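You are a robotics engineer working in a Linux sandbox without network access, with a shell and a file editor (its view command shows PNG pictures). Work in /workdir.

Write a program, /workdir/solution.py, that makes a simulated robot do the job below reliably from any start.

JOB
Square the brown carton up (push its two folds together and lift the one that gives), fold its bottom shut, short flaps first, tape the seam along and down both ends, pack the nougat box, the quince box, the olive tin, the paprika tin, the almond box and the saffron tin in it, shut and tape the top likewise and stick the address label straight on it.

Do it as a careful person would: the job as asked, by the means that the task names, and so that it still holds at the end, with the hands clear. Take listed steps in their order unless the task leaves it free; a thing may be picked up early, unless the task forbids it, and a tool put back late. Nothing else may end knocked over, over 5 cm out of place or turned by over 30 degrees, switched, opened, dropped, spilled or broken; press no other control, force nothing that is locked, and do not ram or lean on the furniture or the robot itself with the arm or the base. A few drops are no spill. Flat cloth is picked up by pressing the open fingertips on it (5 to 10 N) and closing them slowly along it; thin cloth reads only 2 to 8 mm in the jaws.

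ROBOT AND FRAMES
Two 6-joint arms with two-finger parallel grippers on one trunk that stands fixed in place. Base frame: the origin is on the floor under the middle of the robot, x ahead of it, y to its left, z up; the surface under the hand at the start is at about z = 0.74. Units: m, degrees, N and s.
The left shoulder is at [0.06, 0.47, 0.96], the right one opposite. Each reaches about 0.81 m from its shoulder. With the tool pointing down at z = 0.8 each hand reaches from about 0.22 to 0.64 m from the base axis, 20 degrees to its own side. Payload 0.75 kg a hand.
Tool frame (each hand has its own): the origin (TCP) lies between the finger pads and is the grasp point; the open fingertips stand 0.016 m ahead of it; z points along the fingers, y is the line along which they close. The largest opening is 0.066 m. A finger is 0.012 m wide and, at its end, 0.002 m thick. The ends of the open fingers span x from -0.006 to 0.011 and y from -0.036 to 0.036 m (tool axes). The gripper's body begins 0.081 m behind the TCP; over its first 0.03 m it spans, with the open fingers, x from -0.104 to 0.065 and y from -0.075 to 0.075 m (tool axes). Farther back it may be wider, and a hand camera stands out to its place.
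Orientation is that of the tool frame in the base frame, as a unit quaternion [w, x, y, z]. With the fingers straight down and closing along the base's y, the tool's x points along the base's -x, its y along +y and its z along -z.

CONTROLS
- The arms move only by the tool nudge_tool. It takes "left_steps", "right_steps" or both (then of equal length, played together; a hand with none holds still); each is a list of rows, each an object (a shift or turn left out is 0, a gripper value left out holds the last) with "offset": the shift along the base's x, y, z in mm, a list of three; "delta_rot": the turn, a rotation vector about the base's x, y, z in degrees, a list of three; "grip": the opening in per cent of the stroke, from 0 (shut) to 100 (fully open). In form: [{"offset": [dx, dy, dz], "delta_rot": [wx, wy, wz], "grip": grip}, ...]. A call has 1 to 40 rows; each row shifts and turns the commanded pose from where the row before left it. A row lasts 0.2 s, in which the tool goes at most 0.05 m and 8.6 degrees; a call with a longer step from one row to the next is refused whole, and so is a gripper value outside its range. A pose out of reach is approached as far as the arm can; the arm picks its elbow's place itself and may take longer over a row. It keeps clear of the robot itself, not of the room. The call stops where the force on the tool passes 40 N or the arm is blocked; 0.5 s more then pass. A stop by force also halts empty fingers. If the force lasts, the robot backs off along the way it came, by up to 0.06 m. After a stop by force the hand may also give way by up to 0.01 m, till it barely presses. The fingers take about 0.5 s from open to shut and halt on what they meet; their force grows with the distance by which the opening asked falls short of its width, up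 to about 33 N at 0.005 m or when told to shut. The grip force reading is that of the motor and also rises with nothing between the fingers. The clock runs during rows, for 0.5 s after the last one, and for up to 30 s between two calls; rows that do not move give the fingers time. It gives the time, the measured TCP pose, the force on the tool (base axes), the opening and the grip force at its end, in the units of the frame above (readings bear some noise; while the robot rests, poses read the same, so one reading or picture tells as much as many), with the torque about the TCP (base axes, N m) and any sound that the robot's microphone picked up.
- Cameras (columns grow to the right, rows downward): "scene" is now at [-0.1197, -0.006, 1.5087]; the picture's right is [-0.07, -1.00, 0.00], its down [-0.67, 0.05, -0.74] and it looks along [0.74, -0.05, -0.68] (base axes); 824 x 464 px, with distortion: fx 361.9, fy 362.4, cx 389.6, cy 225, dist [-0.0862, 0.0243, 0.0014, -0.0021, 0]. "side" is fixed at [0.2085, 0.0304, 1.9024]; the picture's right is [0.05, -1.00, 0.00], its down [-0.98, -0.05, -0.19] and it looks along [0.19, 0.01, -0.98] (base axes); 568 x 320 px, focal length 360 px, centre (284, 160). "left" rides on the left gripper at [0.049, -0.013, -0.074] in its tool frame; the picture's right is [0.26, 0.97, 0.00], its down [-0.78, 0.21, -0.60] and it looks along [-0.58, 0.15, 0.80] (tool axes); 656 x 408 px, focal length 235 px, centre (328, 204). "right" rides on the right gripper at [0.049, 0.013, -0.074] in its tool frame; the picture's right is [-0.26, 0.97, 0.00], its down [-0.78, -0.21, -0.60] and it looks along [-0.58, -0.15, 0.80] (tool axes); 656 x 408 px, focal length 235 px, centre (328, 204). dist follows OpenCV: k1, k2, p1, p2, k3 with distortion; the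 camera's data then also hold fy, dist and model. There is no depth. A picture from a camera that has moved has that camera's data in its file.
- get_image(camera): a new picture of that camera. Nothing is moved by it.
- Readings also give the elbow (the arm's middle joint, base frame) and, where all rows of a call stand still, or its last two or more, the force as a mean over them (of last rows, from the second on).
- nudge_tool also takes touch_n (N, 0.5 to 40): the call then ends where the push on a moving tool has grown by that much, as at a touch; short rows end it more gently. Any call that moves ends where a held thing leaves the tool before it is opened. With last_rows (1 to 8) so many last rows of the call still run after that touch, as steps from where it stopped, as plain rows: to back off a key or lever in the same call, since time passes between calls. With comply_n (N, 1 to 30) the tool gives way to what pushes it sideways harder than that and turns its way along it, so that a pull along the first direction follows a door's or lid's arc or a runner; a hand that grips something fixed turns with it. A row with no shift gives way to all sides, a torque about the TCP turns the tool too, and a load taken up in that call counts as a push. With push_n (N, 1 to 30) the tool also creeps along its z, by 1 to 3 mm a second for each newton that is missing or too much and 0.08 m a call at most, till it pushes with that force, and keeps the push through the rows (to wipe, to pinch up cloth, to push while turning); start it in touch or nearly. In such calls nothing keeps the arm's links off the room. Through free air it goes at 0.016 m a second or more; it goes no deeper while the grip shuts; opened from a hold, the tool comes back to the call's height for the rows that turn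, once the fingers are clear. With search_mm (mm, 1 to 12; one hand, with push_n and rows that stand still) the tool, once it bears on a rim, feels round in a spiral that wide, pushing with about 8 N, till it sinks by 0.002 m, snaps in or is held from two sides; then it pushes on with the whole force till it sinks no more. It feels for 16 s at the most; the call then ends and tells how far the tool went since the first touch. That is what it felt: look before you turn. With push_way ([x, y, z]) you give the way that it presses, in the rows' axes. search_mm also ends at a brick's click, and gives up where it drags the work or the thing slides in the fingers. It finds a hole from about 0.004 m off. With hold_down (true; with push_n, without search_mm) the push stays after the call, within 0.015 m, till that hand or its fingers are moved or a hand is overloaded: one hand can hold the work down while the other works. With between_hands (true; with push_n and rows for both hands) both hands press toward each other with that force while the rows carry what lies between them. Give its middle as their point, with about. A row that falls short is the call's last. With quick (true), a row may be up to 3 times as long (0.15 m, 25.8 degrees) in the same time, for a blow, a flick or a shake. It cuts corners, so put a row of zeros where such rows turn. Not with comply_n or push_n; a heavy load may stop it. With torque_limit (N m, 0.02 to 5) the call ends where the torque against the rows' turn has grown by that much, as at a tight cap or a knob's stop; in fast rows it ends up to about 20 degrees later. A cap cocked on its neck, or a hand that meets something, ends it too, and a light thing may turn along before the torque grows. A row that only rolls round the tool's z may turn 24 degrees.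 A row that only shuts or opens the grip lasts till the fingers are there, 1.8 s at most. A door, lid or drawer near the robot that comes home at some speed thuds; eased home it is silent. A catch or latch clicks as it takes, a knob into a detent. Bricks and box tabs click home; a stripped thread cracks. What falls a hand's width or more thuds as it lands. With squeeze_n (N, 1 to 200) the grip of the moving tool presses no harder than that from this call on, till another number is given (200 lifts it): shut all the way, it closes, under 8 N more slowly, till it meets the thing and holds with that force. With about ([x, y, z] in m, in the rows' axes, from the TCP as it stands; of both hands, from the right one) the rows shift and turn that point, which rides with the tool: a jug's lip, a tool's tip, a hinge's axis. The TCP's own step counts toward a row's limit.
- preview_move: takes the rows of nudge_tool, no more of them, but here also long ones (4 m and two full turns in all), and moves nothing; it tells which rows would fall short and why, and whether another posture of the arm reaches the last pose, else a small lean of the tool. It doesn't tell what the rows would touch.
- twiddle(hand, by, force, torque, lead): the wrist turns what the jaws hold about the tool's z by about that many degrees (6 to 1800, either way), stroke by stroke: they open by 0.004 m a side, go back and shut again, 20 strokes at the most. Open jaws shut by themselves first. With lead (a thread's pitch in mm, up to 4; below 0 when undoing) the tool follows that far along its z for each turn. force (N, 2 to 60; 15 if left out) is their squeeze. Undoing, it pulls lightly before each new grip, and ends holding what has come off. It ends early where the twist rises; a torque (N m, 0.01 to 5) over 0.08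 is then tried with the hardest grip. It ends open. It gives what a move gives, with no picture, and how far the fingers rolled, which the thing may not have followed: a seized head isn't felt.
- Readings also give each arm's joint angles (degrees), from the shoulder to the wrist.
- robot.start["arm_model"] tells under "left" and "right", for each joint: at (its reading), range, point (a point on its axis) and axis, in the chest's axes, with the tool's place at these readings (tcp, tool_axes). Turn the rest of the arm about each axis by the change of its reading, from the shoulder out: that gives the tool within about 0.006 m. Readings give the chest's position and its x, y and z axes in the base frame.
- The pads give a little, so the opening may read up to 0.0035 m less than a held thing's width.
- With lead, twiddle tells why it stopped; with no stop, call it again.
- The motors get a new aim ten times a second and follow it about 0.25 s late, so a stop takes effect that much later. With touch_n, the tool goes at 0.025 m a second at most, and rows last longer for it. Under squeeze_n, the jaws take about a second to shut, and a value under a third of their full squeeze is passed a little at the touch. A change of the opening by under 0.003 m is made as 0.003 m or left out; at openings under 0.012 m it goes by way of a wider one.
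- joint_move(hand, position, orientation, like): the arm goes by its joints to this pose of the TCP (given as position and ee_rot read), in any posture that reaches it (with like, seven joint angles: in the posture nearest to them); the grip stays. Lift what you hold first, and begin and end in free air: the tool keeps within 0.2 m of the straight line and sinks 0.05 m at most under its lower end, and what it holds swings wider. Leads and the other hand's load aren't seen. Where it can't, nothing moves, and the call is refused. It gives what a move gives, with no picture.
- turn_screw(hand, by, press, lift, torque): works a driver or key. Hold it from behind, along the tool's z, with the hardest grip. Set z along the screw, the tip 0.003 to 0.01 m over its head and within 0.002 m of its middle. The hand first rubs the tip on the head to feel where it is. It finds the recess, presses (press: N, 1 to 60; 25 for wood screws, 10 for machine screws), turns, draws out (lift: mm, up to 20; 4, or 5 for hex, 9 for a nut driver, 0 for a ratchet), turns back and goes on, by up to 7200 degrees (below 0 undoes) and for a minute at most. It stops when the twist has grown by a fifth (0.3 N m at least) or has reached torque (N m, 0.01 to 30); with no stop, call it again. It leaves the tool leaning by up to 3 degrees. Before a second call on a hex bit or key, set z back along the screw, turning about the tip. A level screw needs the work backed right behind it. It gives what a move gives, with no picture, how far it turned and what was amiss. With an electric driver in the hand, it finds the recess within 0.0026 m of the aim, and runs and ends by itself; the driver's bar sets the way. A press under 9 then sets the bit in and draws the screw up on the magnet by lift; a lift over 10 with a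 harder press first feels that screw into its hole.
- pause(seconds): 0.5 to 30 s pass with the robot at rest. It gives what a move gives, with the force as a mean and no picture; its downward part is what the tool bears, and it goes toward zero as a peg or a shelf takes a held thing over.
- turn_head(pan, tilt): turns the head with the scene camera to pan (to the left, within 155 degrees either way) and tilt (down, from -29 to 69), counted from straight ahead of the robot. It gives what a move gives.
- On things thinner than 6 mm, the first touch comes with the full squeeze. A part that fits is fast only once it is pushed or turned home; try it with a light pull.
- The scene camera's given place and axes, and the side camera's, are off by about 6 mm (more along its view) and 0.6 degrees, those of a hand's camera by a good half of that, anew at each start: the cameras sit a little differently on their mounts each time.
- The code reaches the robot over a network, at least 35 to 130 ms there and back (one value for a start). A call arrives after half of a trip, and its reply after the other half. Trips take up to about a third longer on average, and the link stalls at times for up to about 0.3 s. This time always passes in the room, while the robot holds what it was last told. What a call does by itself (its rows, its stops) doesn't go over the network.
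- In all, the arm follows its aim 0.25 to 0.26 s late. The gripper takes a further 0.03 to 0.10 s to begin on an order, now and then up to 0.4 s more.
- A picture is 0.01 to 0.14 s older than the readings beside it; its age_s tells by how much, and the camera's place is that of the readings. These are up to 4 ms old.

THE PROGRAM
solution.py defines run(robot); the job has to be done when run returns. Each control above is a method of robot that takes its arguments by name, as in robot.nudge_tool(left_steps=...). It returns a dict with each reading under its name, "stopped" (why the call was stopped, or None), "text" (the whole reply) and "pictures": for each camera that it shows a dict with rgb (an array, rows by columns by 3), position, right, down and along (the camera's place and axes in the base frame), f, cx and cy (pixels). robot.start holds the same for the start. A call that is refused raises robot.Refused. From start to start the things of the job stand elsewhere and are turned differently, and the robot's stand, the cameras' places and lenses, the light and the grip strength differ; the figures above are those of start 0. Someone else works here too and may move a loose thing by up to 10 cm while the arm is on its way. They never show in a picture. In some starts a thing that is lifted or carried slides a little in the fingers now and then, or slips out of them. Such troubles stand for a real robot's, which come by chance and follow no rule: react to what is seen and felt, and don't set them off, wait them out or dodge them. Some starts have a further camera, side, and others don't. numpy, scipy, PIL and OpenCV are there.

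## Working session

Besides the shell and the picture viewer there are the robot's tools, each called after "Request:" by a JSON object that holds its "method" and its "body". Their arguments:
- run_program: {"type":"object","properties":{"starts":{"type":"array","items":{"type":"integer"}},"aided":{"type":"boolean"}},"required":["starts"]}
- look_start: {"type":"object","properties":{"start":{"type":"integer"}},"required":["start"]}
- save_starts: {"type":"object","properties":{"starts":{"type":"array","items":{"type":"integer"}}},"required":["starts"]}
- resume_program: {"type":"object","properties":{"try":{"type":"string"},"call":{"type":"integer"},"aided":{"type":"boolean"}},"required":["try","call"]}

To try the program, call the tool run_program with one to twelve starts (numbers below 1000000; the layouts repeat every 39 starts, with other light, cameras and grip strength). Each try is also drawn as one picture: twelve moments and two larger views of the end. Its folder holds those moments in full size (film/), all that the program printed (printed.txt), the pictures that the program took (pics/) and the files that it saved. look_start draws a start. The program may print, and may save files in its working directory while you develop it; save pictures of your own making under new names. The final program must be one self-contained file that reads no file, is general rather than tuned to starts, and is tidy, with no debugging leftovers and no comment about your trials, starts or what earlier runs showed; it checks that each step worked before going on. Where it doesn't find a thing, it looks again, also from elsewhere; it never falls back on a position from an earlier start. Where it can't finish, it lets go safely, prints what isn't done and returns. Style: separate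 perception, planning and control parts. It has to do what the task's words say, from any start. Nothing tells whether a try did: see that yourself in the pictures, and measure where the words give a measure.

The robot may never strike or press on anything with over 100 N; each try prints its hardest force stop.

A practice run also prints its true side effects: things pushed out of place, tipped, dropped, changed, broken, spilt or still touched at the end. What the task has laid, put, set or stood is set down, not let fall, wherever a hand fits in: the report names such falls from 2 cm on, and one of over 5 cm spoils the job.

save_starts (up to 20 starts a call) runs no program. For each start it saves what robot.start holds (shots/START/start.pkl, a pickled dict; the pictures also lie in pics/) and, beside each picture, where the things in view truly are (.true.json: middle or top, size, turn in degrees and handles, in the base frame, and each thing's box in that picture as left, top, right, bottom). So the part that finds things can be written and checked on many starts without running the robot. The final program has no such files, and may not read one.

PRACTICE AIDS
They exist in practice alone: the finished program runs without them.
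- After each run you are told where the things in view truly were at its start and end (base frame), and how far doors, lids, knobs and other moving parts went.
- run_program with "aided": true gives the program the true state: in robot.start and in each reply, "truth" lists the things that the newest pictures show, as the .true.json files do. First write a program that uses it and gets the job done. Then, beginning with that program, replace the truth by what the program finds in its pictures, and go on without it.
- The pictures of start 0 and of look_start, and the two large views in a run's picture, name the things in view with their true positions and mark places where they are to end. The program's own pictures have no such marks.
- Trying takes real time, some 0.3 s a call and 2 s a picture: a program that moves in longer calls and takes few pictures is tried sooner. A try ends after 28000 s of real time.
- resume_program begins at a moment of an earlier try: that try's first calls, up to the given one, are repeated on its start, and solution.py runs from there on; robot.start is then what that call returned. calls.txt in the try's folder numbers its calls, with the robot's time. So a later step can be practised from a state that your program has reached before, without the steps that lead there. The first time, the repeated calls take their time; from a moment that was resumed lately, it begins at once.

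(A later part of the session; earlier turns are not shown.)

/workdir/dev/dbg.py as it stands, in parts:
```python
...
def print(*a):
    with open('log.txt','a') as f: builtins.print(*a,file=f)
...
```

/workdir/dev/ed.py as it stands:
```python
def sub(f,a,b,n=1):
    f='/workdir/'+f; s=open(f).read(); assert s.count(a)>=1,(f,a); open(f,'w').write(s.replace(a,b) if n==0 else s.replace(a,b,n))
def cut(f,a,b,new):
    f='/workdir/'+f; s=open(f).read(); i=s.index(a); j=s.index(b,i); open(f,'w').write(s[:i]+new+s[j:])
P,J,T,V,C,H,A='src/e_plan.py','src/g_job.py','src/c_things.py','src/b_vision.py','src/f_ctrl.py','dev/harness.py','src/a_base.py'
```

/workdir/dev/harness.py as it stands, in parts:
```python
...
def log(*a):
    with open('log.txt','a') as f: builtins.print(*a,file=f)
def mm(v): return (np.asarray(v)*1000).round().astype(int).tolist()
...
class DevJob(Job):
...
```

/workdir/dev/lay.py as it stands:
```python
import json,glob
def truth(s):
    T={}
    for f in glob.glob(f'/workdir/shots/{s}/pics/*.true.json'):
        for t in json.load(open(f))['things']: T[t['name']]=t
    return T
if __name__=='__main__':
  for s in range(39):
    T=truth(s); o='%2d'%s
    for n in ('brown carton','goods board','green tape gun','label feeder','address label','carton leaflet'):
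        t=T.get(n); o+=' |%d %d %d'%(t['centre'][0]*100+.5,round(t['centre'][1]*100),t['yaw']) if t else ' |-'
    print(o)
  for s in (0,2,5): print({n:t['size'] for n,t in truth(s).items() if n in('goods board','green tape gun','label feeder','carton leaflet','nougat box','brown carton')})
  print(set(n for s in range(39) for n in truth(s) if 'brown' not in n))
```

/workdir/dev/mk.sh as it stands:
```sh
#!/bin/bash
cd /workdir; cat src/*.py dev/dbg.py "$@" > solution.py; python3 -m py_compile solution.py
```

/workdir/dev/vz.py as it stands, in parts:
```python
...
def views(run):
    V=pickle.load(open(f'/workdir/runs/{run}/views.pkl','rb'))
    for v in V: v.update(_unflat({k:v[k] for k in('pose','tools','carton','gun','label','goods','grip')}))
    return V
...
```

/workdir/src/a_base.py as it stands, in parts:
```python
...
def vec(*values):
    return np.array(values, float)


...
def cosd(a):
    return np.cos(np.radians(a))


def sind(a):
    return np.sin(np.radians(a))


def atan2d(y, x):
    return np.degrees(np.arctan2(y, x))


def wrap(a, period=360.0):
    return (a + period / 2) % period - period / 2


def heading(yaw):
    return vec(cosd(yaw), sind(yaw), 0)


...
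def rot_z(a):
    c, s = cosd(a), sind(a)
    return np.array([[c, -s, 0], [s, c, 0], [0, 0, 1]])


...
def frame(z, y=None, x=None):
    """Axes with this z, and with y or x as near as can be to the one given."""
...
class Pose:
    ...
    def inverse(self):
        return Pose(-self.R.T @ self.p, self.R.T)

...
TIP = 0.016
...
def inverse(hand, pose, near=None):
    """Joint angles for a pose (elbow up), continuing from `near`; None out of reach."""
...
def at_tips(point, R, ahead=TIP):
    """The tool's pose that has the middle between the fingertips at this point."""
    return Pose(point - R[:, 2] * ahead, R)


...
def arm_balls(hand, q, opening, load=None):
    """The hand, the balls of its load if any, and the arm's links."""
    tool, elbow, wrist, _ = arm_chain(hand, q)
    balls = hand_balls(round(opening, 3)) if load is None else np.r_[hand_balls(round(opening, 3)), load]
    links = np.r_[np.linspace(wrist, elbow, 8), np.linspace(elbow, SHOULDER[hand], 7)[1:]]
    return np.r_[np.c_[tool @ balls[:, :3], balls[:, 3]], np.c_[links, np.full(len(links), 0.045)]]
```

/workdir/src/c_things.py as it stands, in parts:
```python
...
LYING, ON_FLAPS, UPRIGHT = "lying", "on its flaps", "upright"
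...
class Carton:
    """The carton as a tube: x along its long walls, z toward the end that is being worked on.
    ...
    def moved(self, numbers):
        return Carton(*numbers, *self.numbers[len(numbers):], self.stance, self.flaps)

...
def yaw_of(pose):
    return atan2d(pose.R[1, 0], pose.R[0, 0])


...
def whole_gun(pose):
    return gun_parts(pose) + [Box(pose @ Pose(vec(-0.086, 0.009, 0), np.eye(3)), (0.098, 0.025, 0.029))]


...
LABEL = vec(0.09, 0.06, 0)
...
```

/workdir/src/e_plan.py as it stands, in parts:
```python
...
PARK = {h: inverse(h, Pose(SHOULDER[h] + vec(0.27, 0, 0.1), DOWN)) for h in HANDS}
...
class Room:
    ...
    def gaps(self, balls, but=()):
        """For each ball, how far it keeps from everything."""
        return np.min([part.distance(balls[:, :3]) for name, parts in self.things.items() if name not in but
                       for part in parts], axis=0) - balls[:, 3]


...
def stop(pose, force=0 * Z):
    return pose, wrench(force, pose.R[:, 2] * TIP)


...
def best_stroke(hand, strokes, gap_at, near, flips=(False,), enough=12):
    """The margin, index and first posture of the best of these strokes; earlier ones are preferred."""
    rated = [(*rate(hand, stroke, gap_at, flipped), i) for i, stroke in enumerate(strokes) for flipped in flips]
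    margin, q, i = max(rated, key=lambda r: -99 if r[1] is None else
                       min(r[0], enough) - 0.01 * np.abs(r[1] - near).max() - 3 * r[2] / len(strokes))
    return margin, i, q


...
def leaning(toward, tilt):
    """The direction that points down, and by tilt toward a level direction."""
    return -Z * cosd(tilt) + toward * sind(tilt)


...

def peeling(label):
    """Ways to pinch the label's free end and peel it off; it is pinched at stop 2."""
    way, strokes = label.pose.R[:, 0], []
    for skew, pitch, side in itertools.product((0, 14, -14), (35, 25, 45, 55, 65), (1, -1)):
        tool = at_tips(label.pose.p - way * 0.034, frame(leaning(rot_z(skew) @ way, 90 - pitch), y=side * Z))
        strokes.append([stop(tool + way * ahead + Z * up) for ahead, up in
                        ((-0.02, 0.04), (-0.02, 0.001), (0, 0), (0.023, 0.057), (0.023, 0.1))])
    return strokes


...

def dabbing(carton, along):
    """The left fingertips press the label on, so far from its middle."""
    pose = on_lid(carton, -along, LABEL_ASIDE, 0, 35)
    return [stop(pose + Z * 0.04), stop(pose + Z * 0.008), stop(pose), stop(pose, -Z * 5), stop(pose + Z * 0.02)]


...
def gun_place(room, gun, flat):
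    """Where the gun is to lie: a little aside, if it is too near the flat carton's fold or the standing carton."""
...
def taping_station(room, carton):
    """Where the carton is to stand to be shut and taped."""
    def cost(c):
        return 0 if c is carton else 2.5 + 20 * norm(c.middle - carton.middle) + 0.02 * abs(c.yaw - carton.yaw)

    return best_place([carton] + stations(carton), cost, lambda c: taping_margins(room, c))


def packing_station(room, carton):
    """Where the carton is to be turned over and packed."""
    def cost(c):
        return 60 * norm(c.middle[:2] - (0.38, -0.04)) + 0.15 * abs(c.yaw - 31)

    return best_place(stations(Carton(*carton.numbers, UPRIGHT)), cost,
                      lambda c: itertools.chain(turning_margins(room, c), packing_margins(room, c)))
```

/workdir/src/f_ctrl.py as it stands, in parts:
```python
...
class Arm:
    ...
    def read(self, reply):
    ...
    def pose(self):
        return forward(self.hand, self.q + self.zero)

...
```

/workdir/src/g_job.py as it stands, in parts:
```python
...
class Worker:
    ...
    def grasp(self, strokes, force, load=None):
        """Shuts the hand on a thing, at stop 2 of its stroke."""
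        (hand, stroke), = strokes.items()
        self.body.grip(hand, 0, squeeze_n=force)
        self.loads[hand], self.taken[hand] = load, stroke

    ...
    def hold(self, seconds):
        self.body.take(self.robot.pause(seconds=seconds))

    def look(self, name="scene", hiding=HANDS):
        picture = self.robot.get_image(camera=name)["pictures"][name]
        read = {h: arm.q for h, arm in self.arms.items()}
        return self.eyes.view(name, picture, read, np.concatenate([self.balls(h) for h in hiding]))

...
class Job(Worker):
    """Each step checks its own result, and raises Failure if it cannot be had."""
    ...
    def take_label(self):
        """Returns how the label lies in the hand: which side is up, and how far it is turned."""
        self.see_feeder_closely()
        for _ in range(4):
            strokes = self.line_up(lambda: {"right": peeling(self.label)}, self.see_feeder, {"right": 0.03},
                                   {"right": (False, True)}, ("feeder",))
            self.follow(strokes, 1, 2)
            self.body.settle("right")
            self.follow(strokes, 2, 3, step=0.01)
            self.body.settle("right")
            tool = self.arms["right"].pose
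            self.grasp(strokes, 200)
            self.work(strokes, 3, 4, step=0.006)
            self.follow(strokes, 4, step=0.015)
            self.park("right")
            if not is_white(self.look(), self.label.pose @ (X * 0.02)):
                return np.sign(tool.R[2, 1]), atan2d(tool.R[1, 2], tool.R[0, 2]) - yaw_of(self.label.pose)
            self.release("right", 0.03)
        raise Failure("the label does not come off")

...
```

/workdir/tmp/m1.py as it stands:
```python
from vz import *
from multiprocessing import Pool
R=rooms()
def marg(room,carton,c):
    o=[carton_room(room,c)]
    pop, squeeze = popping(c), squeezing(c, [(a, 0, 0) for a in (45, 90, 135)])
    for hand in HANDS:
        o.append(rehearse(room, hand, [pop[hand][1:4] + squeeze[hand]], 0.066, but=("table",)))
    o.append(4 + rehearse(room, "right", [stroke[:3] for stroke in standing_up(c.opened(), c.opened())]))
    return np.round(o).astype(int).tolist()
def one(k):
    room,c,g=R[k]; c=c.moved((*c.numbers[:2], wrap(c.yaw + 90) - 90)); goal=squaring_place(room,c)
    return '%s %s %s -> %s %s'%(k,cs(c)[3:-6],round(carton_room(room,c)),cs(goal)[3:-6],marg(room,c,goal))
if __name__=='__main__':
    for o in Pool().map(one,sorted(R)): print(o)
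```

View /workdir/tmp/a.png

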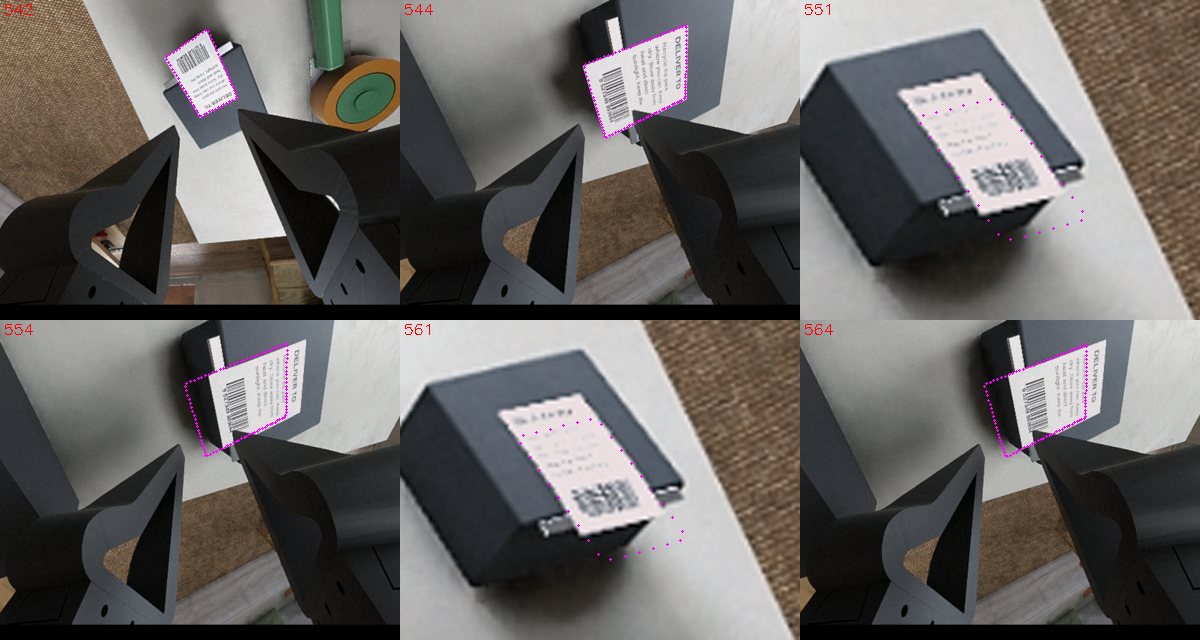

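```bash
cd /workdir && export PYTHONPATH=dev:tmp:$PYTHONPATH OMP_NUM_THREADS=1 && cat > tmp/m6.py <<'E'
from m1 import *
def one(k):
    room,c,g=R[k]; l=room.things['feeder'][0]; S=peeling(l); K=list(itertools.product((0, 14, -14), (35, 25, 45, 55, 65), (1, -1)))
    def gap_at(P): return room.gaps(np.concatenate([arm_balls('right',q,.03) for q in P]),('carton','table','feeder')).min()
    m,i,q=best_stroke('right',S,gap_at,PARK['right'],(False,True))
    o=''
    if K[i][1]>35 or m<8:
        way=l.pose.R[:,0]
        for pitch in (25,35,45):
            o+='\n     p%d:'%pitch
            for skew in (-90,-70,-50,-35,-20,0,20,35,50,70,90):
                SS=[[stop(at_tips(l.pose.p - way * 0.034, frame(leaning(rot_z(skew) @ way, 90 - pitch), y=side * Z)) + way * a + Z * u) for a,u in ((-0.02, 0.04), (-0.02, 0.001), (0, 0), (0.023, 0.057), (0.023, 0.1))] for side in (1,-1)]
                o+=' %d:%d'%(skew,best_stroke('right',SS,gap_at,PARK['right'],(False,True))[0])
        return '%s %s y%d -> %s m%d'%(k,mm(l.pose.p[:2]),yaw_of(l.pose),K[i],m)+o
if __name__=='__main__':
    for o in Pool().map(one,sorted(R)): o and print(o)
E
python tmp/m6.py; for d in runs/*; do grep -q "sticking" $d/log.txt 2>/dev/null && echo -n "$(basename $d | sed 's/_start/:/')($(( ${d##*start} % 39 ))) "; done
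```

```text
2 [346, -504] y7 -> (14, 55, 1) m14
     p25: -90:10 -70:24 -50:3 -35:-99 -20:-99 0:-99 20:-16 35:2 50:24 70:37 90:27
     p35: -90:25 -70:23 -50:4 -35:-99 -20:-99 0:-99 20:-12 35:3 50:24 70:43 90:33
     p45: -90:33 -70:23 -50:12 -35:0 -20:-99 0:-7 20:0 35:12 50:30 70:40 90:39
3 [330, -521] y14 -> (0, 65, 1) m11
     p25: -90:26 -70:5 -50:-99 -35:-99 -20:-99 0:-36 20:-22 35:-1 50:22 70:31 90:22
     p35: -90:25 -70:7 -50:-99 -35:-99 -20:-99 0:-32 20:-18 35:0 50:23 70:37 90:28
     p45: -90:24 -70:14 -50:-99 -35:-99 -20:-99 0:-13 20:-5 35:9 50:29 70:42 90:34
5 [380, -476] y3 -> (14, 45, 1) m11
     p25: -90:-4 -70:13 -50:23 -35:13 -20:-99 0:-99 20:9 35:19 50:29 70:40 90:31
     p35: -90:14 -70:32 -50:23 -35:14 -20:7 0:-99 20:11 35:20 50:29 70:41 90:37
     p45: -90:35 -70:34 -50:23 -35:16 -20:10 0:-1 20:14 35:21 50:28 70:39 90:43
14 [517, -440] y-31 -> (0, 55, -1) m18
     p25: -90:-9 -70:-10 -50:-9 -35:-6 -20:-6 0:-7 20:-5 35:3 50:12 70:27 90:35
     p35: -90:5 -70:11 -50:9 -35:7 -20:7 0:7 20:9 35:1 50:11 70:30 90:36
     p45: -90:13 -70:18 -50:14 -35:13 -20:13 0:13 20:6 35:-6 50:4 70:20 90:34
088:3(3) 089:3(3) 090:87(9) 101:104(26) 101:108(30) 104:114(36) 104:115(37) 104:116(38) 104:118(1) 104:120(3) 104:121(4) 104:123(6) 104:124(7) 104:125(8) 
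```

```bash
cd /workdir && cat mk.sh && cat > dev/extra.py <<'E'
def _steps(s):
    def lab():
        side,skew=s.take_label(); s.hold(1); s.look('right'); t=s.seen.get('address label'); a=s.arms['right'].pose
        log('label',side,round(skew),t and (mm(a.inverse()@(vec(*t['centre'])+s.off)),t['yaw'],t['tilt']))
    return [('survey',s.survey),('label',lab)]
DevJob.steps=_steps
def _grasp(s,strokes,*a):
    def note(w):
        s.look('right'); t=s.seen.get('address label'); l=s.label.pose; arm=s.arms['right']
        log('  ',w,s.robot.n,t and (mm(l.inverse()@(vec(*t['centre'])+s.off)),t['tilt']),'tips',mm(l.inverse()@(arm.pose@(Z*TIP))),'w%.1f'%(arm.opening*1000),'pitch %.0f'%np.degrees(np.arcsin(-arm.pose.R[2,2])))
    if sys._getframe(1).f_code.co_name!='take_label': return Job.grasp(s,strokes,*a)
    note('before'); Job.grasp(s,strokes,*a); note('after')
DevJob.grasp=_grasp
E
./mk.sh "UNTIL=10;RESUME=None;TRUTH=0;VERBOSE=0
$(cat dev/extra.py)"; grep -v "^flat" runs/104_start120/log.txt | cut -c1-150 | head -30
```

```text
#!/bin/bash
# mk.sh "UNTIL=..;RESUME=('run',call);TRUTH=..;VERBOSE=.."
cd /workdir; (cat src/*.py dev/harness.py; echo "UNTIL=99;RESUME=None;TRUTH=1;VERBOSE=1"; echo "$1") > solution.py; python3 -m pyflakes solution.py 2>/dev/null | grep -v "imported but\|redefinition" ; python3 -c "compile(open('solution.py').read(),'s','exec')"
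== finding the things call 0 t0
== squaring the carton up call 46 t99
  lying 76 ly [380, 4] y-91 c92.0  d [0, 0] 0.2 0.4
== standing it bottom up call 76 t170
== folding the bottom shut call 85 t192
== taping the bottom call 143 t332
  taped True lid 0.28 near 0.12 far 0.49
== turning the carton over call 207 t433
== packing the goods call 236 t514
== folding the top shut call 341 t711
  fold_short_flaps 357 up [374, -24] y27 c90.8 [84, -72, 83, -72] !!VISION up [375, -24] y27 c90.8 [85, -71, 36, -73]
  line_up 360 up [375, -23] y27 c91.2 [87, -72, 83, -72] !!VISION up [375, -24] y27 c90.4 [85, -70, 35, -73]
== taping the top call 397 t879
  pin 426 up [374, -26] y28 c90.7 [90, 90, 90, 41] !!VISION up [375, -26] y28 c90.3 [90, 90, 90, 89]
  tape 456 up [373, -26] y28 c91.7 [90, 90, 90, 39] !!VISION up [373, -27] y28 c91.7 [90, 92, 90, 89]
  taped False lid 0.11 near 0.00 
  tape 458 up [373, -26] y28 c91.2 [90, 92, 90, 39] !!VISION up [374, -26] y28 c91.2 [89, 40, 89, 37]
  taped True lid 0.32 near 0.12 far 0.19
== sticking the label on call 540 t1108
  address label 554 !!VISION [-19, -5, 0] 1 tilt 2
  address label 564 !!VISION [-18, -5, 0] 1 tilt 2
  address label 574 !!VISION [-18, -5, 0] 1 tilt 2
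Traceback (most recent call last):
  File "solution.py", line 2969, in run
    job.snap(steps[job.done][0]); steps[job.done][1](); job.done+=1
                                  
  File "solution.py", line 2784, in stick_label
    side, skew = self.take_label()
                 
  File "solution.py", line 2781, in take_label
```

Request:
{"method": "run_program", "body": {"starts": [120,159,198,119,122,131], "aided": true}}

```text
start 120: the program ran to its end; ended at 181 s after 107 calls; force stops 0; side effects: none; picture: runs/105_start120/film.png
truly, at the start (base frame, m): brown carton middle [0.348, -0.019, 0.742], turned -119.0 degrees; nougat box middle [0.568, 0.364, 0.762], turned -76.0 degrees; brown carton inside top [0.311, 0.001, 0.813], turned -119.0 degrees; quince box middle [0.478, 0.396, 0.767], turned -76.0 degrees; olive tin middle [0.503, 0.295, 0.765], turned -76.0 degrees; paprika tin middle [0.398, 0.386, 0.77], turned -76.0 degrees; almond box middle [0.426, 0.276, 0.768], turned -76.0 degrees; saffron tin middle [0.35, 0.316, 0.762], turned -76.0 degrees; address label middle [0.33, -0.521, 0.815], turned -75.0 degrees; brown carton back wall middle [0.281, -0.142, 0.751], turned to 178.0 degrees (shut 90.0, open 0.0); brown carton left wall middle [0.364, 0.012, 0.748], turned to 2.0 degrees (shut 90.0, open 0.0); brown carton front top flap middle [0.421, -0.059, 0.742], turned to 0.0 degrees (shut 90.0, open 0.0); brown carton back top flap middle [0.354, -0.182, 0.751], turned to 0.0 degrees (shut 90.0, open 0.0); brown carton left top flap middle [0.435, -0.026, 0.748], turned to 0.0 degrees (shut 90.0, open 0.0); brown carton front bottom flap middle [0.274, 0.021, 0.742], turned to 0.0 degrees (shut 90.0, open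 0.0); brown carton back bottom flap middle [0.207, -0.102, 0.751], turned to 0.0 degrees (shut 90.0, open 0.0)
truly, at the end (base frame, m): nougat box middle [0.568, 0.364, 0.762], turned -76.0 degrees; brown carton inside top [0.311, 0.001, 0.813], turned -119.0 degrees; quince box middle [0.478, 0.396, 0.767], turned -76.0 degrees; olive tin middle [0.503, 0.295, 0.765], turned -76.0 degrees; paprika tin middle [0.398, 0.386, 0.77], turned -76.0 degrees; almond box middle [0.426, 0.276, 0.768], turned -76.0 degrees; saffron tin middle [0.35, 0.316, 0.762], turned -76.0 degrees; address label middle [0.384, -0.508, 0.816], turned -69.0 degrees; label feeder middle [0.367, -0.511, 0.777], turned -75.0 degrees; green tape gun middle [0.376, -0.317, 0.769], turned 12.0 degrees; goods board middle [0.471, 0.34, 0.745], turned -76.0 degrees; brown carton right top flap middle [0.334, -0.211, 0.744], turned to -0.0 degrees (shut 90.0, open 0.0); brown carton back top flap middle [0.354, -0.182, 0.751], turned to 0.0 degrees (shut 90.0, open 0.0)
truly, parts that move: brown carton back wall turns from 90 (shut) to 0 (open) degrees: 178 at the start, 178 to 178 on the way, 178 at the end; brown carton left wall turns from 90 (shut) to 0 (open) degrees: 2 at the start, 2 to 2 on the way, 2 at the end; brown carton front top flap turns from 90 (shut) to 0 (open) degrees: 0 at the start, 0 to 0 on the way, 0 at the end; brown carton back top flap turns from 90 (shut) to 0 (open) degrees: 0 at the start, 0 to 0 on the way, 0 at the end; brown carton left top flap turns from 90 (shut) to 0 (open) degrees: 0 at the start, 0 to 0 on the way, 0 at the end; brown carton front bottom flap turns from 90 (shut) to 0 (open) degrees: 0 at the start, 0 to 0 on the way, 0 at the end;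 brown carton back bottom flap turns from 90 (shut) to 0 (open) degrees: 0 at the start, 0 to 0 on the way, 0 at the end; brown carton left bottom flap turns from 90 (shut) to 0 (open) degrees: 0 at the start, 0 to 0 on the way, 0 at the end

start 159: the program ran to its end; ended at 182 s after 103 calls; force stops 0; side effects: none; picture: runs/105_start159/film.png
truly, at the start (base frame, m): brown carton middle [0.348, -0.019, 0.742], turned -119.0 degrees; nougat box middle [0.568, 0.364, 0.762], turned -76.0 degrees; brown carton inside top [0.311, 0.001, 0.813], turned -119.0 degrees; quince box middle [0.478, 0.396, 0.767], turned -76.0 degrees; olive tin middle [0.503, 0.295, 0.765], turned -76.0 degrees; paprika tin middle [0.398, 0.386, 0.77], turned -76.0 degrees; almond box middle [0.426, 0.276, 0.768], turned -76.0 degrees; saffron tin middle [0.35, 0.316, 0.762], turned -76.0 degrees; address label middle [0.33, -0.521, 0.815], turned -75.0 degrees; brown carton left wall middle [0.364, 0.012, 0.748], turned to 2.0 degrees (shut 90.0, open 0.0); brown carton left top flap middle [0.435, -0.026, 0.748], turned to 0.0 degrees (shut 90.0, open 0.0); brown carton left bottom flap middle [0.294, 0.05, 0.748], turned to 0.0 degrees (shut 90.0, open 0.0); brown carton front top flap middle [0.421, -0.059, 0.742], turned to 0.0 degrees (shut 90.0, open 0.0); brown carton front bottom flap middle [0.274, 0.021, 0.742], turned to 0.0 degrees (shut 90.0, open 0.0); brown carton back wall middle [0.281, -0.142, 0.751], turned to 178.0 degrees (shut 90.0, open 0.0); brown carton back top flap middle [0.354, -0.182, 0.751], turned to 0.0 degrees (shut 90.0, open 0.0)
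truly, at the end (base frame, m): nougat box middle [0.568, 0.364, 0.762], turned -76.0 degrees; brown carton inside top [0.311, 0.001, 0.813], turned -119.0 degrees; quince box middle [0.478, 0.396, 0.767], turned -76.0 degrees; olive tin middle [0.503, 0.295, 0.765], turned -76.0 degrees; paprika tin middle [0.398, 0.386, 0.77], turned -76.0 degrees; almond box middle [0.426, 0.276, 0.768], turned -76.0 degrees; saffron tin middle [0.35, 0.316, 0.762], turned -76.0 degrees; address label middle [0.357, -0.513, 0.816], turned -76.0 degrees; label feeder middle [0.367, -0.51, 0.777], turned -75.0 degrees; green tape gun middle [0.376, -0.317, 0.769], turned 12.0 degrees; goods board middle [0.471, 0.34, 0.745], turned -76.0 degrees; brown carton right top flap middle [0.334, -0.211, 0.744], turned to -0.0 degrees (shut 90.0, open 0.0); brown carton back top flap middle [0.354, -0.182, 0.751], turned to 0.0 degrees (shut 90.0, open 0.0)
truly, parts that move: brown carton left wall turns from 90 (shut) to 0 (open) degrees: 2 at the start, 2 to 2 on the way, 2 at the end; brown carton left top flap turns from 90 (shut) to 0 (open) degrees: 0 at the start, 0 to 0 on the way, 0 at the end; brown carton left bottom flap turns from 90 (shut) to 0 (open) degrees: 0 at the start, 0 to 0 on the way, 0 at the end; brown carton front top flap turns from 90 (shut) to 0 (open) degrees: 0 at the start, 0 to 0 on the way, 0 at the end; brown carton front bottom flap turns from 90 (shut) to 0 (open) degrees: 0 at the start, 0 to 0 on the way, 0 at the end; brown carton back wall turns from 90 (shut) to 0 (open) degrees: 178 at the start, 178 to 178 on the way, 178 at the end; brown carton back top flap turns from 90 (shut) to 0 (open) degrees: 0 at the start, 0 to 0 on the way, 0 at the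 end; brown carton back bottom flap turns from 90 (shut) to 0 (open) degrees: 0 at the start, 0 to 0 on the way, 0 at the end

start 198: the program ran to its end; ended at 185 s after 112 calls; force stops 0; side effects: none; picture: runs/105_start198/film.png
truly, at the start (base frame, m): nougat box middle [0.568, 0.365, 0.762], turned -76.0 degrees; brown carton inside top [0.311, 0.001, 0.813], turned -118.0 degrees; quince box middle [0.478, 0.396, 0.767], turned -76.0 degrees; olive tin middle [0.503, 0.295, 0.765], turned -76.0 degrees; paprika tin middle [0.398, 0.386, 0.77], turned -76.0 degrees; almond box middle [0.425, 0.276, 0.768], turned -76.0 degrees; saffron tin middle [0.35, 0.316, 0.762], turned -76.0 degrees; address label middle [0.33, -0.521, 0.815], turned -75.0 degrees; brown carton left wall middle [0.364, 0.012, 0.748], turned to 2.0 degrees (shut 90.0, open 0.0); brown carton left bottom flap middle [0.294, 0.05, 0.748], turned to 0.0 degrees (shut 90.0, open 0.0); brown carton left top flap middle [0.435, -0.026, 0.748], turned to 0.0 degrees (shut 90.0, open 0.0); brown carton front bottom flap middle [0.274, 0.021, 0.742], turned to 0.0 degrees (shut 90.0, open 0.0); brown carton front top flap middle [0.421, -0.059, 0.742], turned to 0.0 degrees (shut 90.0, open 0.0); brown carton back wall middle [0.281, -0.142, 0.751], turned to 178.0 degrees (shut 90.0, open 0.0); goods board middle [0.471, 0.341, 0.745], turned -76.0 degrees; brown carton back bottom flap middle [0.207, -0.102, 0.751], turned to 0.0 degrees (shut 90.0, open 0.0)
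truly, at the end (base frame, m): brown carton middle [0.348, -0.019, 0.742], turned -118.0 degrees; nougat box middle [0.568, 0.365, 0.762], turned -76.0 degrees; brown carton inside top [0.311, 0.001, 0.813], turned -118.0 degrees; quince box middle [0.478, 0.396, 0.767], turned -76.0 degrees; olive tin middle [0.503, 0.295, 0.765], turned -76.0 degrees; paprika tin middle [0.398, 0.386, 0.77], turned -76.0 degrees; almond box middle [0.425, 0.276, 0.768], turned -76.0 degrees; saffron tin middle [0.35, 0.316, 0.762], turned -76.0 degrees; address label middle [0.36, -0.511, 0.816], turned -74.0 degrees; label feeder middle [0.368, -0.51, 0.777], turned -74.0 degrees; green tape gun middle [0.376, -0.317, 0.769], turned 12.0 degrees; goods board middle [0.471, 0.341, 0.745], turned -76.0 degrees; brown carton right top flap middle [0.334, -0.211, 0.744], turned to -0.0 degrees (shut 90.0, open 0.0); brown carton back top flap middle [0.355, -0.182, 0.751], turned to 0.0 degrees (shut 90.0, open 0.0)
truly, parts that move: brown carton left wall turns from 90 (shut) to 0 (open) degrees: 2 at the start, 2 to 2 on the way, 2 at the end; brown carton left bottom flap turns from 90 (shut) to 0 (open) degrees: 0 at the start, 0 to 0 on the way, 0 at the end; brown carton left top flap turns from 90 (shut) to 0 (open) degrees: 0 at the start, 0 to 0 on the way, 0 at the end; brown carton front bottom flap turns from 90 (shut) to 0 (open) degrees: 0 at the start, 0 to 0 on the way, 0 at the end; brown carton front top flap turns from 90 (shut) to 0 (open) degrees: 0 at the start, 0 to 0 on the way, 0 at the end; brown carton back wall turns from 90 (shut) to 0 (open) degrees: 178 at the start, 178 to 178 on the way, 178 at the end; brown carton back bottom flap turns from 90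 (shut) to 0 (open) degrees: 0 at the start, 0 to 0 on the way, 0 at the end; brown carton back top flap turns from 90 (shut) to 0 (open) degrees: 0 at the start, 0 to 0 on the way, 0 at the end

start 119: the program ran to its end; ended at 237 s after 142 calls; force stops 0; side effects: none; picture: runs/105_start119/film.png
truly, at the start (base frame, m): brown carton middle [0.413, 0.015, 0.742], turned -89.0 degrees; nougat box middle [0.337, 0.191, 0.762], turned 178.0 degrees; brown carton inside top [0.371, 0.014, 0.814], turned -89.0 degrees; quince box middle [0.393, 0.269, 0.767], turned 178.0 degrees; olive tin middle [0.289, 0.273, 0.765], turned 178.0 degrees; paprika tin middle [0.406, 0.348, 0.77], turned 178.0 degrees; almond box middle [0.292, 0.353, 0.768], turned 178.0 degrees; saffron tin middle [0.352, 0.415, 0.762], turned 178.0 degrees; address label middle [0.346, -0.504, 0.815], turned -83.0 degrees; brown carton back bottom flap middle [0.332, -0.127, 0.751], turned to 0.0 degrees (shut 90.0, open 0.0); brown carton back wall middle [0.416, -0.125, 0.751], turned to 178.0 degrees (shut 90.0, open 0.0); brown carton front bottom flap middle [0.329, 0.013, 0.742], turned to -0.0 degrees (shut 90.0, open 0.0); brown carton left bottom flap middle [0.333, 0.048, 0.748], turned to 0.0 degrees (shut 90.0, open 0.0); goods board middle [0.341, 0.291, 0.745], turned 178.0 degrees; brown carton left wall middle [0.412, 0.05, 0.748], turned to 2.0 degrees (shut 90.0, open 0.0); brown carton back top flap middle [0.5, -0.123, 0.751], turned to 0.0 degrees (shut 90.0, open 0.0)
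truly, at the end (base frame, m): nougat box middle [0.337, 0.191, 0.762], turned 178.0 degrees; brown carton inside top [0.371, 0.014, 0.814], turned -89.0 degrees; quince box middle [0.393, 0.269, 0.767], turned 178.0 degrees; olive tin middle [0.289, 0.273, 0.765], turned 178.0 degrees; paprika tin middle [0.406, 0.348, 0.77], turned 178.0 degrees; almond box middle [0.292, 0.353, 0.768], turned 178.0 degrees; saffron tin middle [0.352, 0.415, 0.762], turned 178.0 degrees; address label middle [0.382, -0.49, 0.815], turned -70.0 degrees; label feeder middle [0.384, -0.499, 0.777], turned -83.0 degrees; green tape gun middle [0.374, -0.318, 0.769], turned -13.0 degrees; goods board middle [0.341, 0.291, 0.745], turned 178.0 degrees; brown carton right bottom flap middle [0.337, -0.162, 0.744], turned to -0.0 degrees (shut 90.0, open 0.0); brown carton right wall middle [0.417, -0.16, 0.744], turned to 2.0 degrees (shut 90.0, open 0.0)
truly, parts that move: brown carton back bottom flap turns from 90 (shut) to 0 (open) degrees: 0 at the start, 0 to 0 on the way, 0 at the end; brown carton back wall turns from 90 (shut) to 0 (open) degrees: 178 at the start, 178 to 178 on the way, 178 at the end; brown carton front bottom flap turns from 90 (shut) to 0 (open) degrees: -0 at the start, -0 to -0 on the way, -0 at the end; brown carton left bottom flap turns from 90 (shut) to 0 (open) degrees: 0 at the start, 0 to 0 on the way, 0 at the end; brown carton left wall turns from 90 (shut) to 0 (open) degrees: 2 at the start, 2 to 2 on the way, 2 at the end; brown carton back top flap turns from 90 (shut) to 0 (open) degrees: 0 at the start, 0 to 0 on the way, 0 at the end; brown carton front top flap turns from 90 (shut) to 0 (open) degrees: -0 at the start, -0 to -0 on the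 way, -0 at the end; brown carton left top flap turns from 90 (shut) to 0 (open) degrees: 0 at the start, 0 to 0 on the way, 0 at the end

start 122: the program crashed; ended at 122 s after 66 calls; force stops 0; side effects: pc label is still touched; picture: runs/105_start122/film.png
truly, at the start (base frame, m): brown carton middle [0.439, 0.016, 0.742], turned -106.0 degrees; nougat box middle [0.361, 0.262, 0.762], turned 131.0 degrees; brown carton inside top [0.399, 0.028, 0.813], turned -106.0 degrees; quince box middle [0.455, 0.275, 0.767], turned 131.0 degrees; olive tin middle [0.387, 0.354, 0.765], turned 131.0 degrees; paprika tin middle [0.522, 0.321, 0.77], turned 131.0 degrees; almond box middle [0.447, 0.406, 0.768], turned 131.0 degrees; saffron tin middle [0.533, 0.406, 0.762], turned 131.0 degrees; address label middle [0.38, -0.476, 0.815], turned -87.0 degrees; goods board middle [0.436, 0.328, 0.745], turned 131.0 degrees; brown carton back bottom flap middle [0.32, -0.095, 0.751], turned to 0.0 degrees (shut 90.0, open 0.0); brown carton back wall middle [0.401, -0.118, 0.751], turned to 178.0 degrees (shut 90.0, open 0.0); brown carton front bottom flap middle [0.359, 0.039, 0.742], turned to 0.0 degrees (shut 90.0, open 0.0); brown carton left bottom flap middle [0.372, 0.072, 0.748], turned to 0.0 degrees (shut 90.0, open 0.0); brown carton back top flap middle [0.481, -0.141, 0.751], turned to 0.0 degrees (shut 90.0, open 0.0); brown carton left wall middle [0.449, 0.05, 0.748], turned to 2.0 degrees (shut 90.0, open 0.0)
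truly, at the end (base frame, m): brown carton middle [0.439, 0.016, 0.742], turned -106.0 degrees; nougat box middle [0.361, 0.262, 0.762], turned 131.0 degrees; brown carton inside top [0.399, 0.028, 0.813], turned -106.0 degrees; quince box middle [0.455, 0.275, 0.767], turned 131.0 degrees; olive tin middle [0.387, 0.354, 0.765], turned 131.0 degrees; paprika tin middle [0.522, 0.321, 0.77], turned 131.0 degrees; almond box middle [0.447, 0.406, 0.768], turned 131.0 degrees; saffron tin middle [0.533, 0.406, 0.762], turned 131.0 degrees; address label middle [0.341, -0.472, 1.004], turned 0.0 degrees; label feeder middle [0.418, -0.474, 0.777], turned -87.0 degrees; green tape gun middle [0.412, -0.306, 0.769], turned -5.0 degrees; goods board middle [0.436, 0.328, 0.745], turned 131.0 degrees; brown carton right wall middle [0.391, -0.152, 0.744], turned to 2.0 degrees (shut 90.0, open 0.0)
truly, parts that move: brown carton back bottom flap turns from 90 (shut) to 0 (open) degrees: 0 at the start, 0 to 0 on the way, 0 at the end; brown carton back wall turns from 90 (shut) to 0 (open) degrees: 178 at the start, 178 to 178 on the way, 178 at the end; brown carton front bottom flap turns from 90 (shut) to 0 (open) degrees: 0 at the start, 0 to 0 on the way, 0 at the end; brown carton left bottom flap turns from 90 (shut) to 0 (open) degrees: 0 at the start, 0 to 0 on the way, 0 at the end; brown carton back top flap turns from 90 (shut) to 0 (open) degrees: 0 at the start, 0 to 0 on the way, 0 at the end; brown carton left wall turns from 90 (shut) to 0 (open) degrees: 2 at the start, 2 to 2 on the way, 2 at the end; brown carton front top flap turns from 90 (shut) to 0 (open) degrees: 0 at the start, 0 to 0 on the way, 0 at the end; brown carton left top flap turns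 from 90 (shut) to 0 (open) degrees: 0 at the start, 0 to 0 on the way, 0 at the end
Traceback (most recent call last):
  File "solution.py", line 3003, in run
    log('cpu %d'%(time.process_time()-t0)); pickle.dump(job.V,open('views.pkl','wb')); pickle.dump(job.snaps,open('snaps.pkl','wb'))
                                                                                       ~~~~~~~~~~~^^^^^^^^^^^^^^^^^^^^^^^^^^^^^^^^^^
_pickle.PicklingError: Can't pickle <class '<run_path>.Pose'>: import of module '<run_path>' failed

start 131: the program crashed; ended at 119 s after 68 calls; force stops 0; side effects: pc label is still touched; picture: runs/105_start131/film.png
truly, at the start (base frame, m): brown carton middle [0.46, 0.067, 0.742], turned -98.0 degrees; nougat box middle [0.54, 0.489, 0.762], turned -28.0 degrees; brown carton inside top [0.418, 0.073, 0.813], turned -98.0 degrees; quince box middle [0.456, 0.443, 0.767], turned -28.0 degrees; olive tin middle [0.547, 0.394, 0.765], turned -28.0 degrees; paprika tin middle [0.409, 0.378, 0.77], turned -28.0 degrees; almond box middle [0.509, 0.323, 0.768], turned -28.0 degrees; saffron tin middle [0.429, 0.294, 0.762], turned -28.0 degrees; address label middle [0.517, -0.44, 0.815], turned -121.0 degrees; brown carton back bottom flap middle [0.358, -0.06, 0.751], turned to 0.0 degrees (shut 90.0, open 0.0); brown carton front bottom flap middle [0.377, 0.078, 0.742], turned to 0.0 degrees (shut 90.0, open 0.0); goods board middle [0.492, 0.401, 0.745], turned -28.0 degrees; brown carton back wall middle [0.441, -0.072, 0.751], turned to 178.0 degrees (shut 90.0, open 0.0); brown carton left bottom flap middle [0.385, 0.112, 0.748], turned to 0.0 degrees (shut 90.0, open 0.0); brown carton left wall middle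 [0.465, 0.102, 0.748], turned to 2.0 degrees (shut 90.0, open 0.0); brown carton back top flap middle [0.524, -0.083, 0.751], turned to 0.0 degrees (shut 90.0, open 0.0)
truly, at the end (base frame, m): nougat box middle [0.54, 0.489, 0.762], turned -28.0 degrees; brown carton inside top [0.418, 0.073, 0.813], turned -98.0 degrees; quince box middle [0.456, 0.443, 0.767], turned -28.0 degrees; olive tin middle [0.547, 0.394, 0.765], turned -28.0 degrees; paprika tin middle [0.409, 0.378, 0.77], turned -28.0 degrees; almond box middle [0.509, 0.323, 0.768], turned -28.0 degrees; saffron tin middle [0.429, 0.294, 0.762], turned -28.0 degrees; address label middle [0.337, -0.47, 1.005], turned -180.0 degrees; label feeder middle [0.551, -0.459, 0.777], turned -121.0 degrees; goods board middle [0.492, 0.401, 0.745], turned -28.0 degrees; green tape gun middle [0.543, -0.257, 0.769], turned 17.0 degrees
truly, parts that move: brown carton back bottom flap turns from 90 (shut) to 0 (open) degrees: 0 at the start, 0 to 0 on the way, 0 at the end; brown carton front bottom flap turns from 90 (shut) to 0 (open) degrees: 0 at the start, 0 to 0 on the way, 0 at the end; brown carton back wall turns from 90 (shut) to 0 (open) degrees: 178 at the start, 178 to 178 on the way, 178 at the end; brown carton left bottom flap turns from 90 (shut) to 0 (open) degrees: 0 at the start, 0 to 0 on the way, 0 at the end; brown carton left wall turns from 90 (shut) to 0 (open) degrees: 2 at the start, 2 to 2 on the way, 2 at the end; brown carton back top flap turns from 90 (shut) to 0 (open) degrees: 0 at the start, 0 to 0 on the way, 0 at the end; brown carton front top flap turns from 90 (shut) to 0 (open) degrees: 0 at the start, 0 to 0 on the way, 0 at the end; brown carton left top flap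 turns from 90 (shut) to 0 (open) degrees: 0 at the start, 0 to 0 on the way, 0 at the end
Traceback (most recent call last):
  File "solution.py", line 3003, in run
    log('cpu %d'%(time.process_time()-t0)); pickle.dump(job.V,open('views.pkl','wb')); pickle.dump(job.snaps,open('snaps.pkl','wb'))
                                                                                       ~~~~~~~~~~~^^^^^^^^^^^^^^^^^^^^^^^^^^^^^^^^^^
_pickle.PicklingError: Can't pickle <class '<run_path>.Pose'>: import of module '<run_path>' failed
```

```bash
cd /workdir && for d in runs/105_*; do echo $d; grep "before\|after\|^label\|Failure" $d/log.txt | cut -c1-150 | head -6; done
```

```text
runs/105_start119
   before 86 ([1, 0, 0], 0) tips [-36, 1, -2] w29.8 pitch 65
   after 88 ([1, 0, 0], 0) tips [-40, 1, -3] w6.1 pitch 66
   before 100 ([0, 1, 0], 0) tips [-34, -1, 1] w30.0 pitch 65
   after 102 ([38, 10, 0], 0) tips [-34, 0, 0] w0.0 pitch 65
   before 115 ([37, 10, 1], 0) tips [-34, 0, 1] w30.0 pitch 65
   after 117 ([37, 10, 1], 0) tips [-32, -1, 1] w0.0 pitch 65
runs/105_start120
   before 56 ([1, 0, -1], 0) tips [-35, -2, 0] w30.0 pitch 65
   after 58 ([1, 0, 1], 0) tips [-38, -1, 0] w8.4 pitch 65
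   before 68 ([56, -1, 0], 1) tips [-34, 0, -1] w30.0 pitch 65
   after 70 ([56, -1, 0], 1) tips [-33, 0, -1] w0.0 pitch 65
   before 82 ([56, -1, 0], 1) tips [-33, -1, 0] w30.0 pitch 65
   after 84 ([56, -1, 0], 1) tips [-34, 0, 0] w0.0 pitch 65
runs/105_start122
   before 58 ([7, -3, -3], 0) tips [-33, 0, -1] w29.9 pitch 45
   after 60 ([7, -3, -1], 0) tips [-35, 0, -1] w7.6 pitch 45
label 1.0 14 ([-11, -4, 55], 0.0, 90)
runs/105_start131
   before 60 ([7, 3, -3], 0) tips [-33, -1, 1] w29.9 pitch 35
   after 62 ([8, 4, 0], 0) tips [-34, 1, 1] w3.9 pitch 34
label -1.0 0 ([-9, -4, 55], -180.0, 91)
runs/105_start159
   before 54 ([0, -1, -2], 0) tips [-34, -1, 0] w30.0 pitch 65
   after 56 ([0, 0, -2], 0) tips [-39, -1, -3] w6.7 pitch 66
   before 67 ([27, 0, -1], 2) tips [-33, -1, 0] w30.0 pitch 65
   after 69 ([27, 0, -1], 2) tips [-33, -1, 1] w0.0 pitch 65
   before 79 ([27, 0, 0], 2) tips [-35, -1, 0] w30.0 pitch 55
   after 81 ([27, 0, 0], 2) tips [-33, -1, 0] w0.0 pitch 55
runs/105_start198
   before 59 ([0, 0, -2], 0) tips [-34, 1, 0] w29.9 pitch 65
   after 61 ([32, 2, -1], 1) tips [-36, -1, -1] w0.0 pitch 65
   before 71 ([30, 2, 0], 1) tips [-34, 0, -1] w29.9 pitch 65
   after 73 ([30, 2, 0], 1) tips [-32, -1, -1] w0.0 pitch 65
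   before 85 ([30, 2, 0], 1) tips [-34, 0, 1] w29.9 pitch 65
   after 87 ([30, 2, 0], 1) tips [-33, -1, 1] w0.0 pitch 65
```

```bash
cd /workdir && export PYTHONPATH=dev:tmp:$PYTHONPATH OMP_NUM_THREADS=1 && cat > tmp/e3.py <<'E'
from ed import *
cut(P,'def peeling(label):','def dabbing(','''def label_pinch(skew):
    """Where fingers that come at this angle to its length hold the label: at its free end, or at a corner of that."""
    return vec(-0.034, -0.019 * np.sign(skew) * (abs(skew) > 35), 0)


def peeling(label):
    """Ways to pinch the label and peel it off; it is pinched at stop 2. Steeper fingers would squeeze it out."""
    way, strokes = label.pose.R[:, 0], []
    for skew, pitch, side in itertools.product((0, 14, -14, 60, 75, -75), (35, 25), (1, -1)):
        coming = rot_z(skew) @ way
        tool = at_tips(label.pose @ label_pinch(skew), frame(leaning(coming, 90 - pitch), y=side * Z))
        strokes.append([stop(tool + offset) for offset in (Z * 0.04 - coming * 0.022, Z * 0.001 - coming * 0.022, 0 * Z,
                                                           way * 0.023 + Z * 0.057, way * 0.023 + Z * 0.1)])
    return strokes


LABEL_ASIDE = -0.034


def laying(carton, side, skew=0):
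    """Ways to lay the label along the seam, its hanging end first; the fingers draw out after stop 5."""
    pinch, way, strokes = label_pinch(skew), heading(carton.yaw + skew), []
    held = carton.top + carton.w * LABEL_ASIDE + rot_z(carton.yaw) @ pinch + Z * 0.003
    lever = np.abs(heading(skew)) @ (LABEL / 2 + np.abs(pinch))
    for pitch in (25, 34, 43):
        poses = [at_tips(held + (way * (1 - cosd(a)) + Z * sind(a)) * lever, frame(leaning(way, 90 - pitch), y=side * Z))
                 for a in np.linspace(pitch + 5, 0, 4)]
        strokes.append([stop(p) for p in (poses[0] + Z * 0.07, poses[0] + Z * 0.015, *poses,
                                          poses[-1] - way * 0.04 + Z * 0.004, poses[-1] - way * 0.06 + Z * 0.06)])
    return strokes


''')
sub(J,'atan2d(tool.R[1, 2], tool.R[0, 2]) - yaw_of(self.label.pose)','wrap(atan2d(tool.R[1, 2], tool.R[0, 2]) - yaw_of(self.label.pose))')
E
python tmp/e3.py && cat > tmp/m6.py <<'E'
from m1 import *
def one(k):
    room,c,g=R[k]; c=c.moved((*c.numbers[:2], wrap(c.yaw + 90) - 90))
    if k in (2,15,16,35): g=room.gun_home=gun_place(room,g,c); room.things['gun']=whole_gun(g)
    l=room.things['feeder'][0]; S=peeling(l); K=list(itertools.product((0, 14, -14, 60, 75, -75), (35, 25), (1, -1)))
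    def gap_at(P,but=('carton','table','feeder'),w=.03): return room.gaps(np.concatenate([arm_balls('right',q,w) for q in P]),but).min()
    m,i,q=best_stroke('right',S,gap_at,PARK['right'],(False,True))
    c=taping_station(room,packing_station(room,Carton(.39,0,33,90,UPRIGHT,(85,0,85,0))))
    m2,j,q=best_stroke('right',laying(c,K[i][2],K[i][0]),lambda P:gap_at(P,('carton','table'),.0),PARK['right'],(False,True))
    return '%s:%d/%d m%d lay%d m%d;'%(k,*K[i][:2],m,(25,34,43)[j],m2)
if __name__=='__main__':
    print(*Pool().map(one,sorted(R)))
E
python tmp/m6.py
```

```text
0:0/35 m19 lay25 m24; 1:0/35 m16 lay25 m24; 2:60/35 m43 lay25 m25; 3:60/35 m40 lay25 m25; 4:-14/35 m18 lay43 m20; 5:60/35 m41 lay25 m36; 6:0/35 m23 lay25 m18; 7:0/25 m20 lay25 m18; 8:0/35 m19 lay25 m18; 9:14/35 m19 lay25 m14; 10:0/35 m21 lay25 m18; 11:0/25 m19 lay25 m14; 12:0/35 m29 lay25 m24; 13:0/25 m24 lay25 m18; 14:60/35 m23 lay25 m29; 15:0/35 m25 lay25 m14; 16:0/35 m26 lay25 m24; 17:0/25 m12 lay25 m24; 18:0/25 m21 lay25 m18; 19:0/35 m16 lay34 m14; 20:0/35 m17 lay25 m24; 21:0/35 m23 lay25 m18; 22:0/25 m12 lay25 m24; 23:0/25 m21 lay25 m24; 24:0/35 m14 lay25 m18; 25:0/35 m21 lay25 m24; 26:0/35 m13 lay25 m18; 27:0/25 m21 lay25 m18; 28:14/35 m24 lay25 m13; 29:0/35 m30 lay25 m24; 30:0/25 m20 lay25 m18; 31:0/35 m38 lay25 m24; 32:0/35 m35 lay25 m18; 33:14/35 m17 lay25 m11; 34:0/35 m21 lay25 m14; 35:0/35 m27 lay25 m18; 36:0/35 m26 lay34 m14; 37:0/35 m15 lay25 m14; 38:0/35 m26 lay25 m24;
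```

```bash
cd /workdir && export PYTHONPATH=dev:tmp:$PYTHONPATH OMP_NUM_THREADS=1 && cat > tmp/m7.py <<'E'
from vz import *
from multiprocessing import Pool
def one(d):
    r=os.path.basename(d); o=[]
    if not os.path.exists(d+'/views.pkl') or 'packing' not in open(d+'/log.txt').read(): return o
    try: V=views(r)
    except Exception: return o
    for i,v in enumerate(V):
        if v['by'][0]=='find_dropped' and v['name']=='scene':
            p=[w for w in V[:i] if w['by'][0] in('see_goods','see_carton')][-1]; name=next(iter(v['goods'])); t=v['T'].get(name); b=v['goods'][name]
            o.append('%s %d %s last look %s +%d from %s -> %s tilt %s carton %s'%(r,v['n'],name,p['by'][0],v['n']-p['n'],mm(b.pose.p),t and mm(t['centre']),t and t['tilt'],mm(v['carton'].middle[:2])))
    return o
if __name__=='__main__':
    for o in sum(Pool().map(one,sorted(glob.glob('runs/09[0-9]_*')+glob.glob('runs/10[0-4]_*'))),[]): print(o)
E
python tmp/m7.py; sed -n '/^def find_moved_goods/,/^ROLLER/p' src/c_things.py
```

```text
090_start83 236 nougat box last look see_goods +10 from [362, 259, 762] -> [391, 255, 762] tilt 0 carton [369, -26]
090_start87 312 saffron tin last look see_goods +8 from [607, 511, 762] -> [453, 509, 757] tilt 90 carton [361, -23]
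096_start91 326 olive tin last look see_goods +8 from [511, 340, 765] -> [508, 339, 765] tilt 0 carton [368, -30]
096_start97 293 quince box last look see_goods +7 from [658, 440, 767] -> [648, 394, 773] tilt 90 carton [352, -49]
096_start97 357 almond box last look see_goods +9 from [526, 442, 768] -> [616, 221, 760] tilt 90 carton [352, -49]
096_start97 384 saffron tin last look see_goods +11 from [534, 527, 762] -> [533, 209, 761] tilt 90 carton [352, -49]
101_start102 242 nougat box last look see_goods +6 from [471, 357, 762] -> [503, 326, 762] tilt 0 carton [371, -27]
101_start110 327 olive tin last look see_goods +11 from [517, 442, 765] -> [514, 426, 765] tilt 0 carton [371, -27]
104_start122 330 almond box last look see_goods +10 from [449, 406, 768] -> [440, 356, 780] tilt 90 carton [373, -27]
def find_moved_goods(name, box, view, before, middle):
    """Where one of the goods has got to since the view before: its old place, if no other shows a change."""
    colour = GOODS[name][1]
    likeness = ramp(np.abs(cv2.blur(view.rgb - before.rgb, (3, 3))).max(2), 0.04, 0.1) * before.clear
    if colour:
        likeness = likeness * view.tint(colour[0], colour[1] + 8, 0.65 * colour[2])
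    likeness = cv2.fillConvexPoly(np.float32(likeness), cv2.convexHull(np.int32(view.project(box.corners()))), 0.5)
    place = middle
    for span in (0.4, 0.03):
        place, _ = match(view, likeness, lying_box(2 * box.half, TABLE + 0.005), vec(*place[:2], TABLE + 0.02), span,
                         range(0, 180, 15), 0.004)
    return place


def box_on_any_face(name, place, foot, views, screens):
    """One of the goods as two close views agree on it, and how sure that is."""
    long, wide, high = GOODS[name][0]
    found = []
    for size in ((long, wide, high), (long, high, wide), (max(wide, high), min(wide, high), long)):
        (box, score), (other, more) = (box_close_up(lying_box(size, foot)(place)[0], view, screens) for view in views)
        found.append((box, (score + more) / 2 - 10 * norm(box.pose.p - other.pose.p)))
    return max(found, key=lambda item: item[1])


def find_board(view):
    model = lying_box(BOARD, TABLE)
    wares = np.max([goods_tint(name, view) for name in GOODS if GOODS[name][1]], axis=0)
    likeness = np.maximum(pale_wood(view), 0.8 * wares)
    place, score = match(view, likeness, model, vec(0.48, 0.38, TABLE), 0.25, range(0, 180, 5), 0.005)
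    place, _ = fit(model, place, (0.01, 0.01, 5), [view], pale_wood, (5, 3))
    return model(place), 2 * score


ROLLER = 0.012
```

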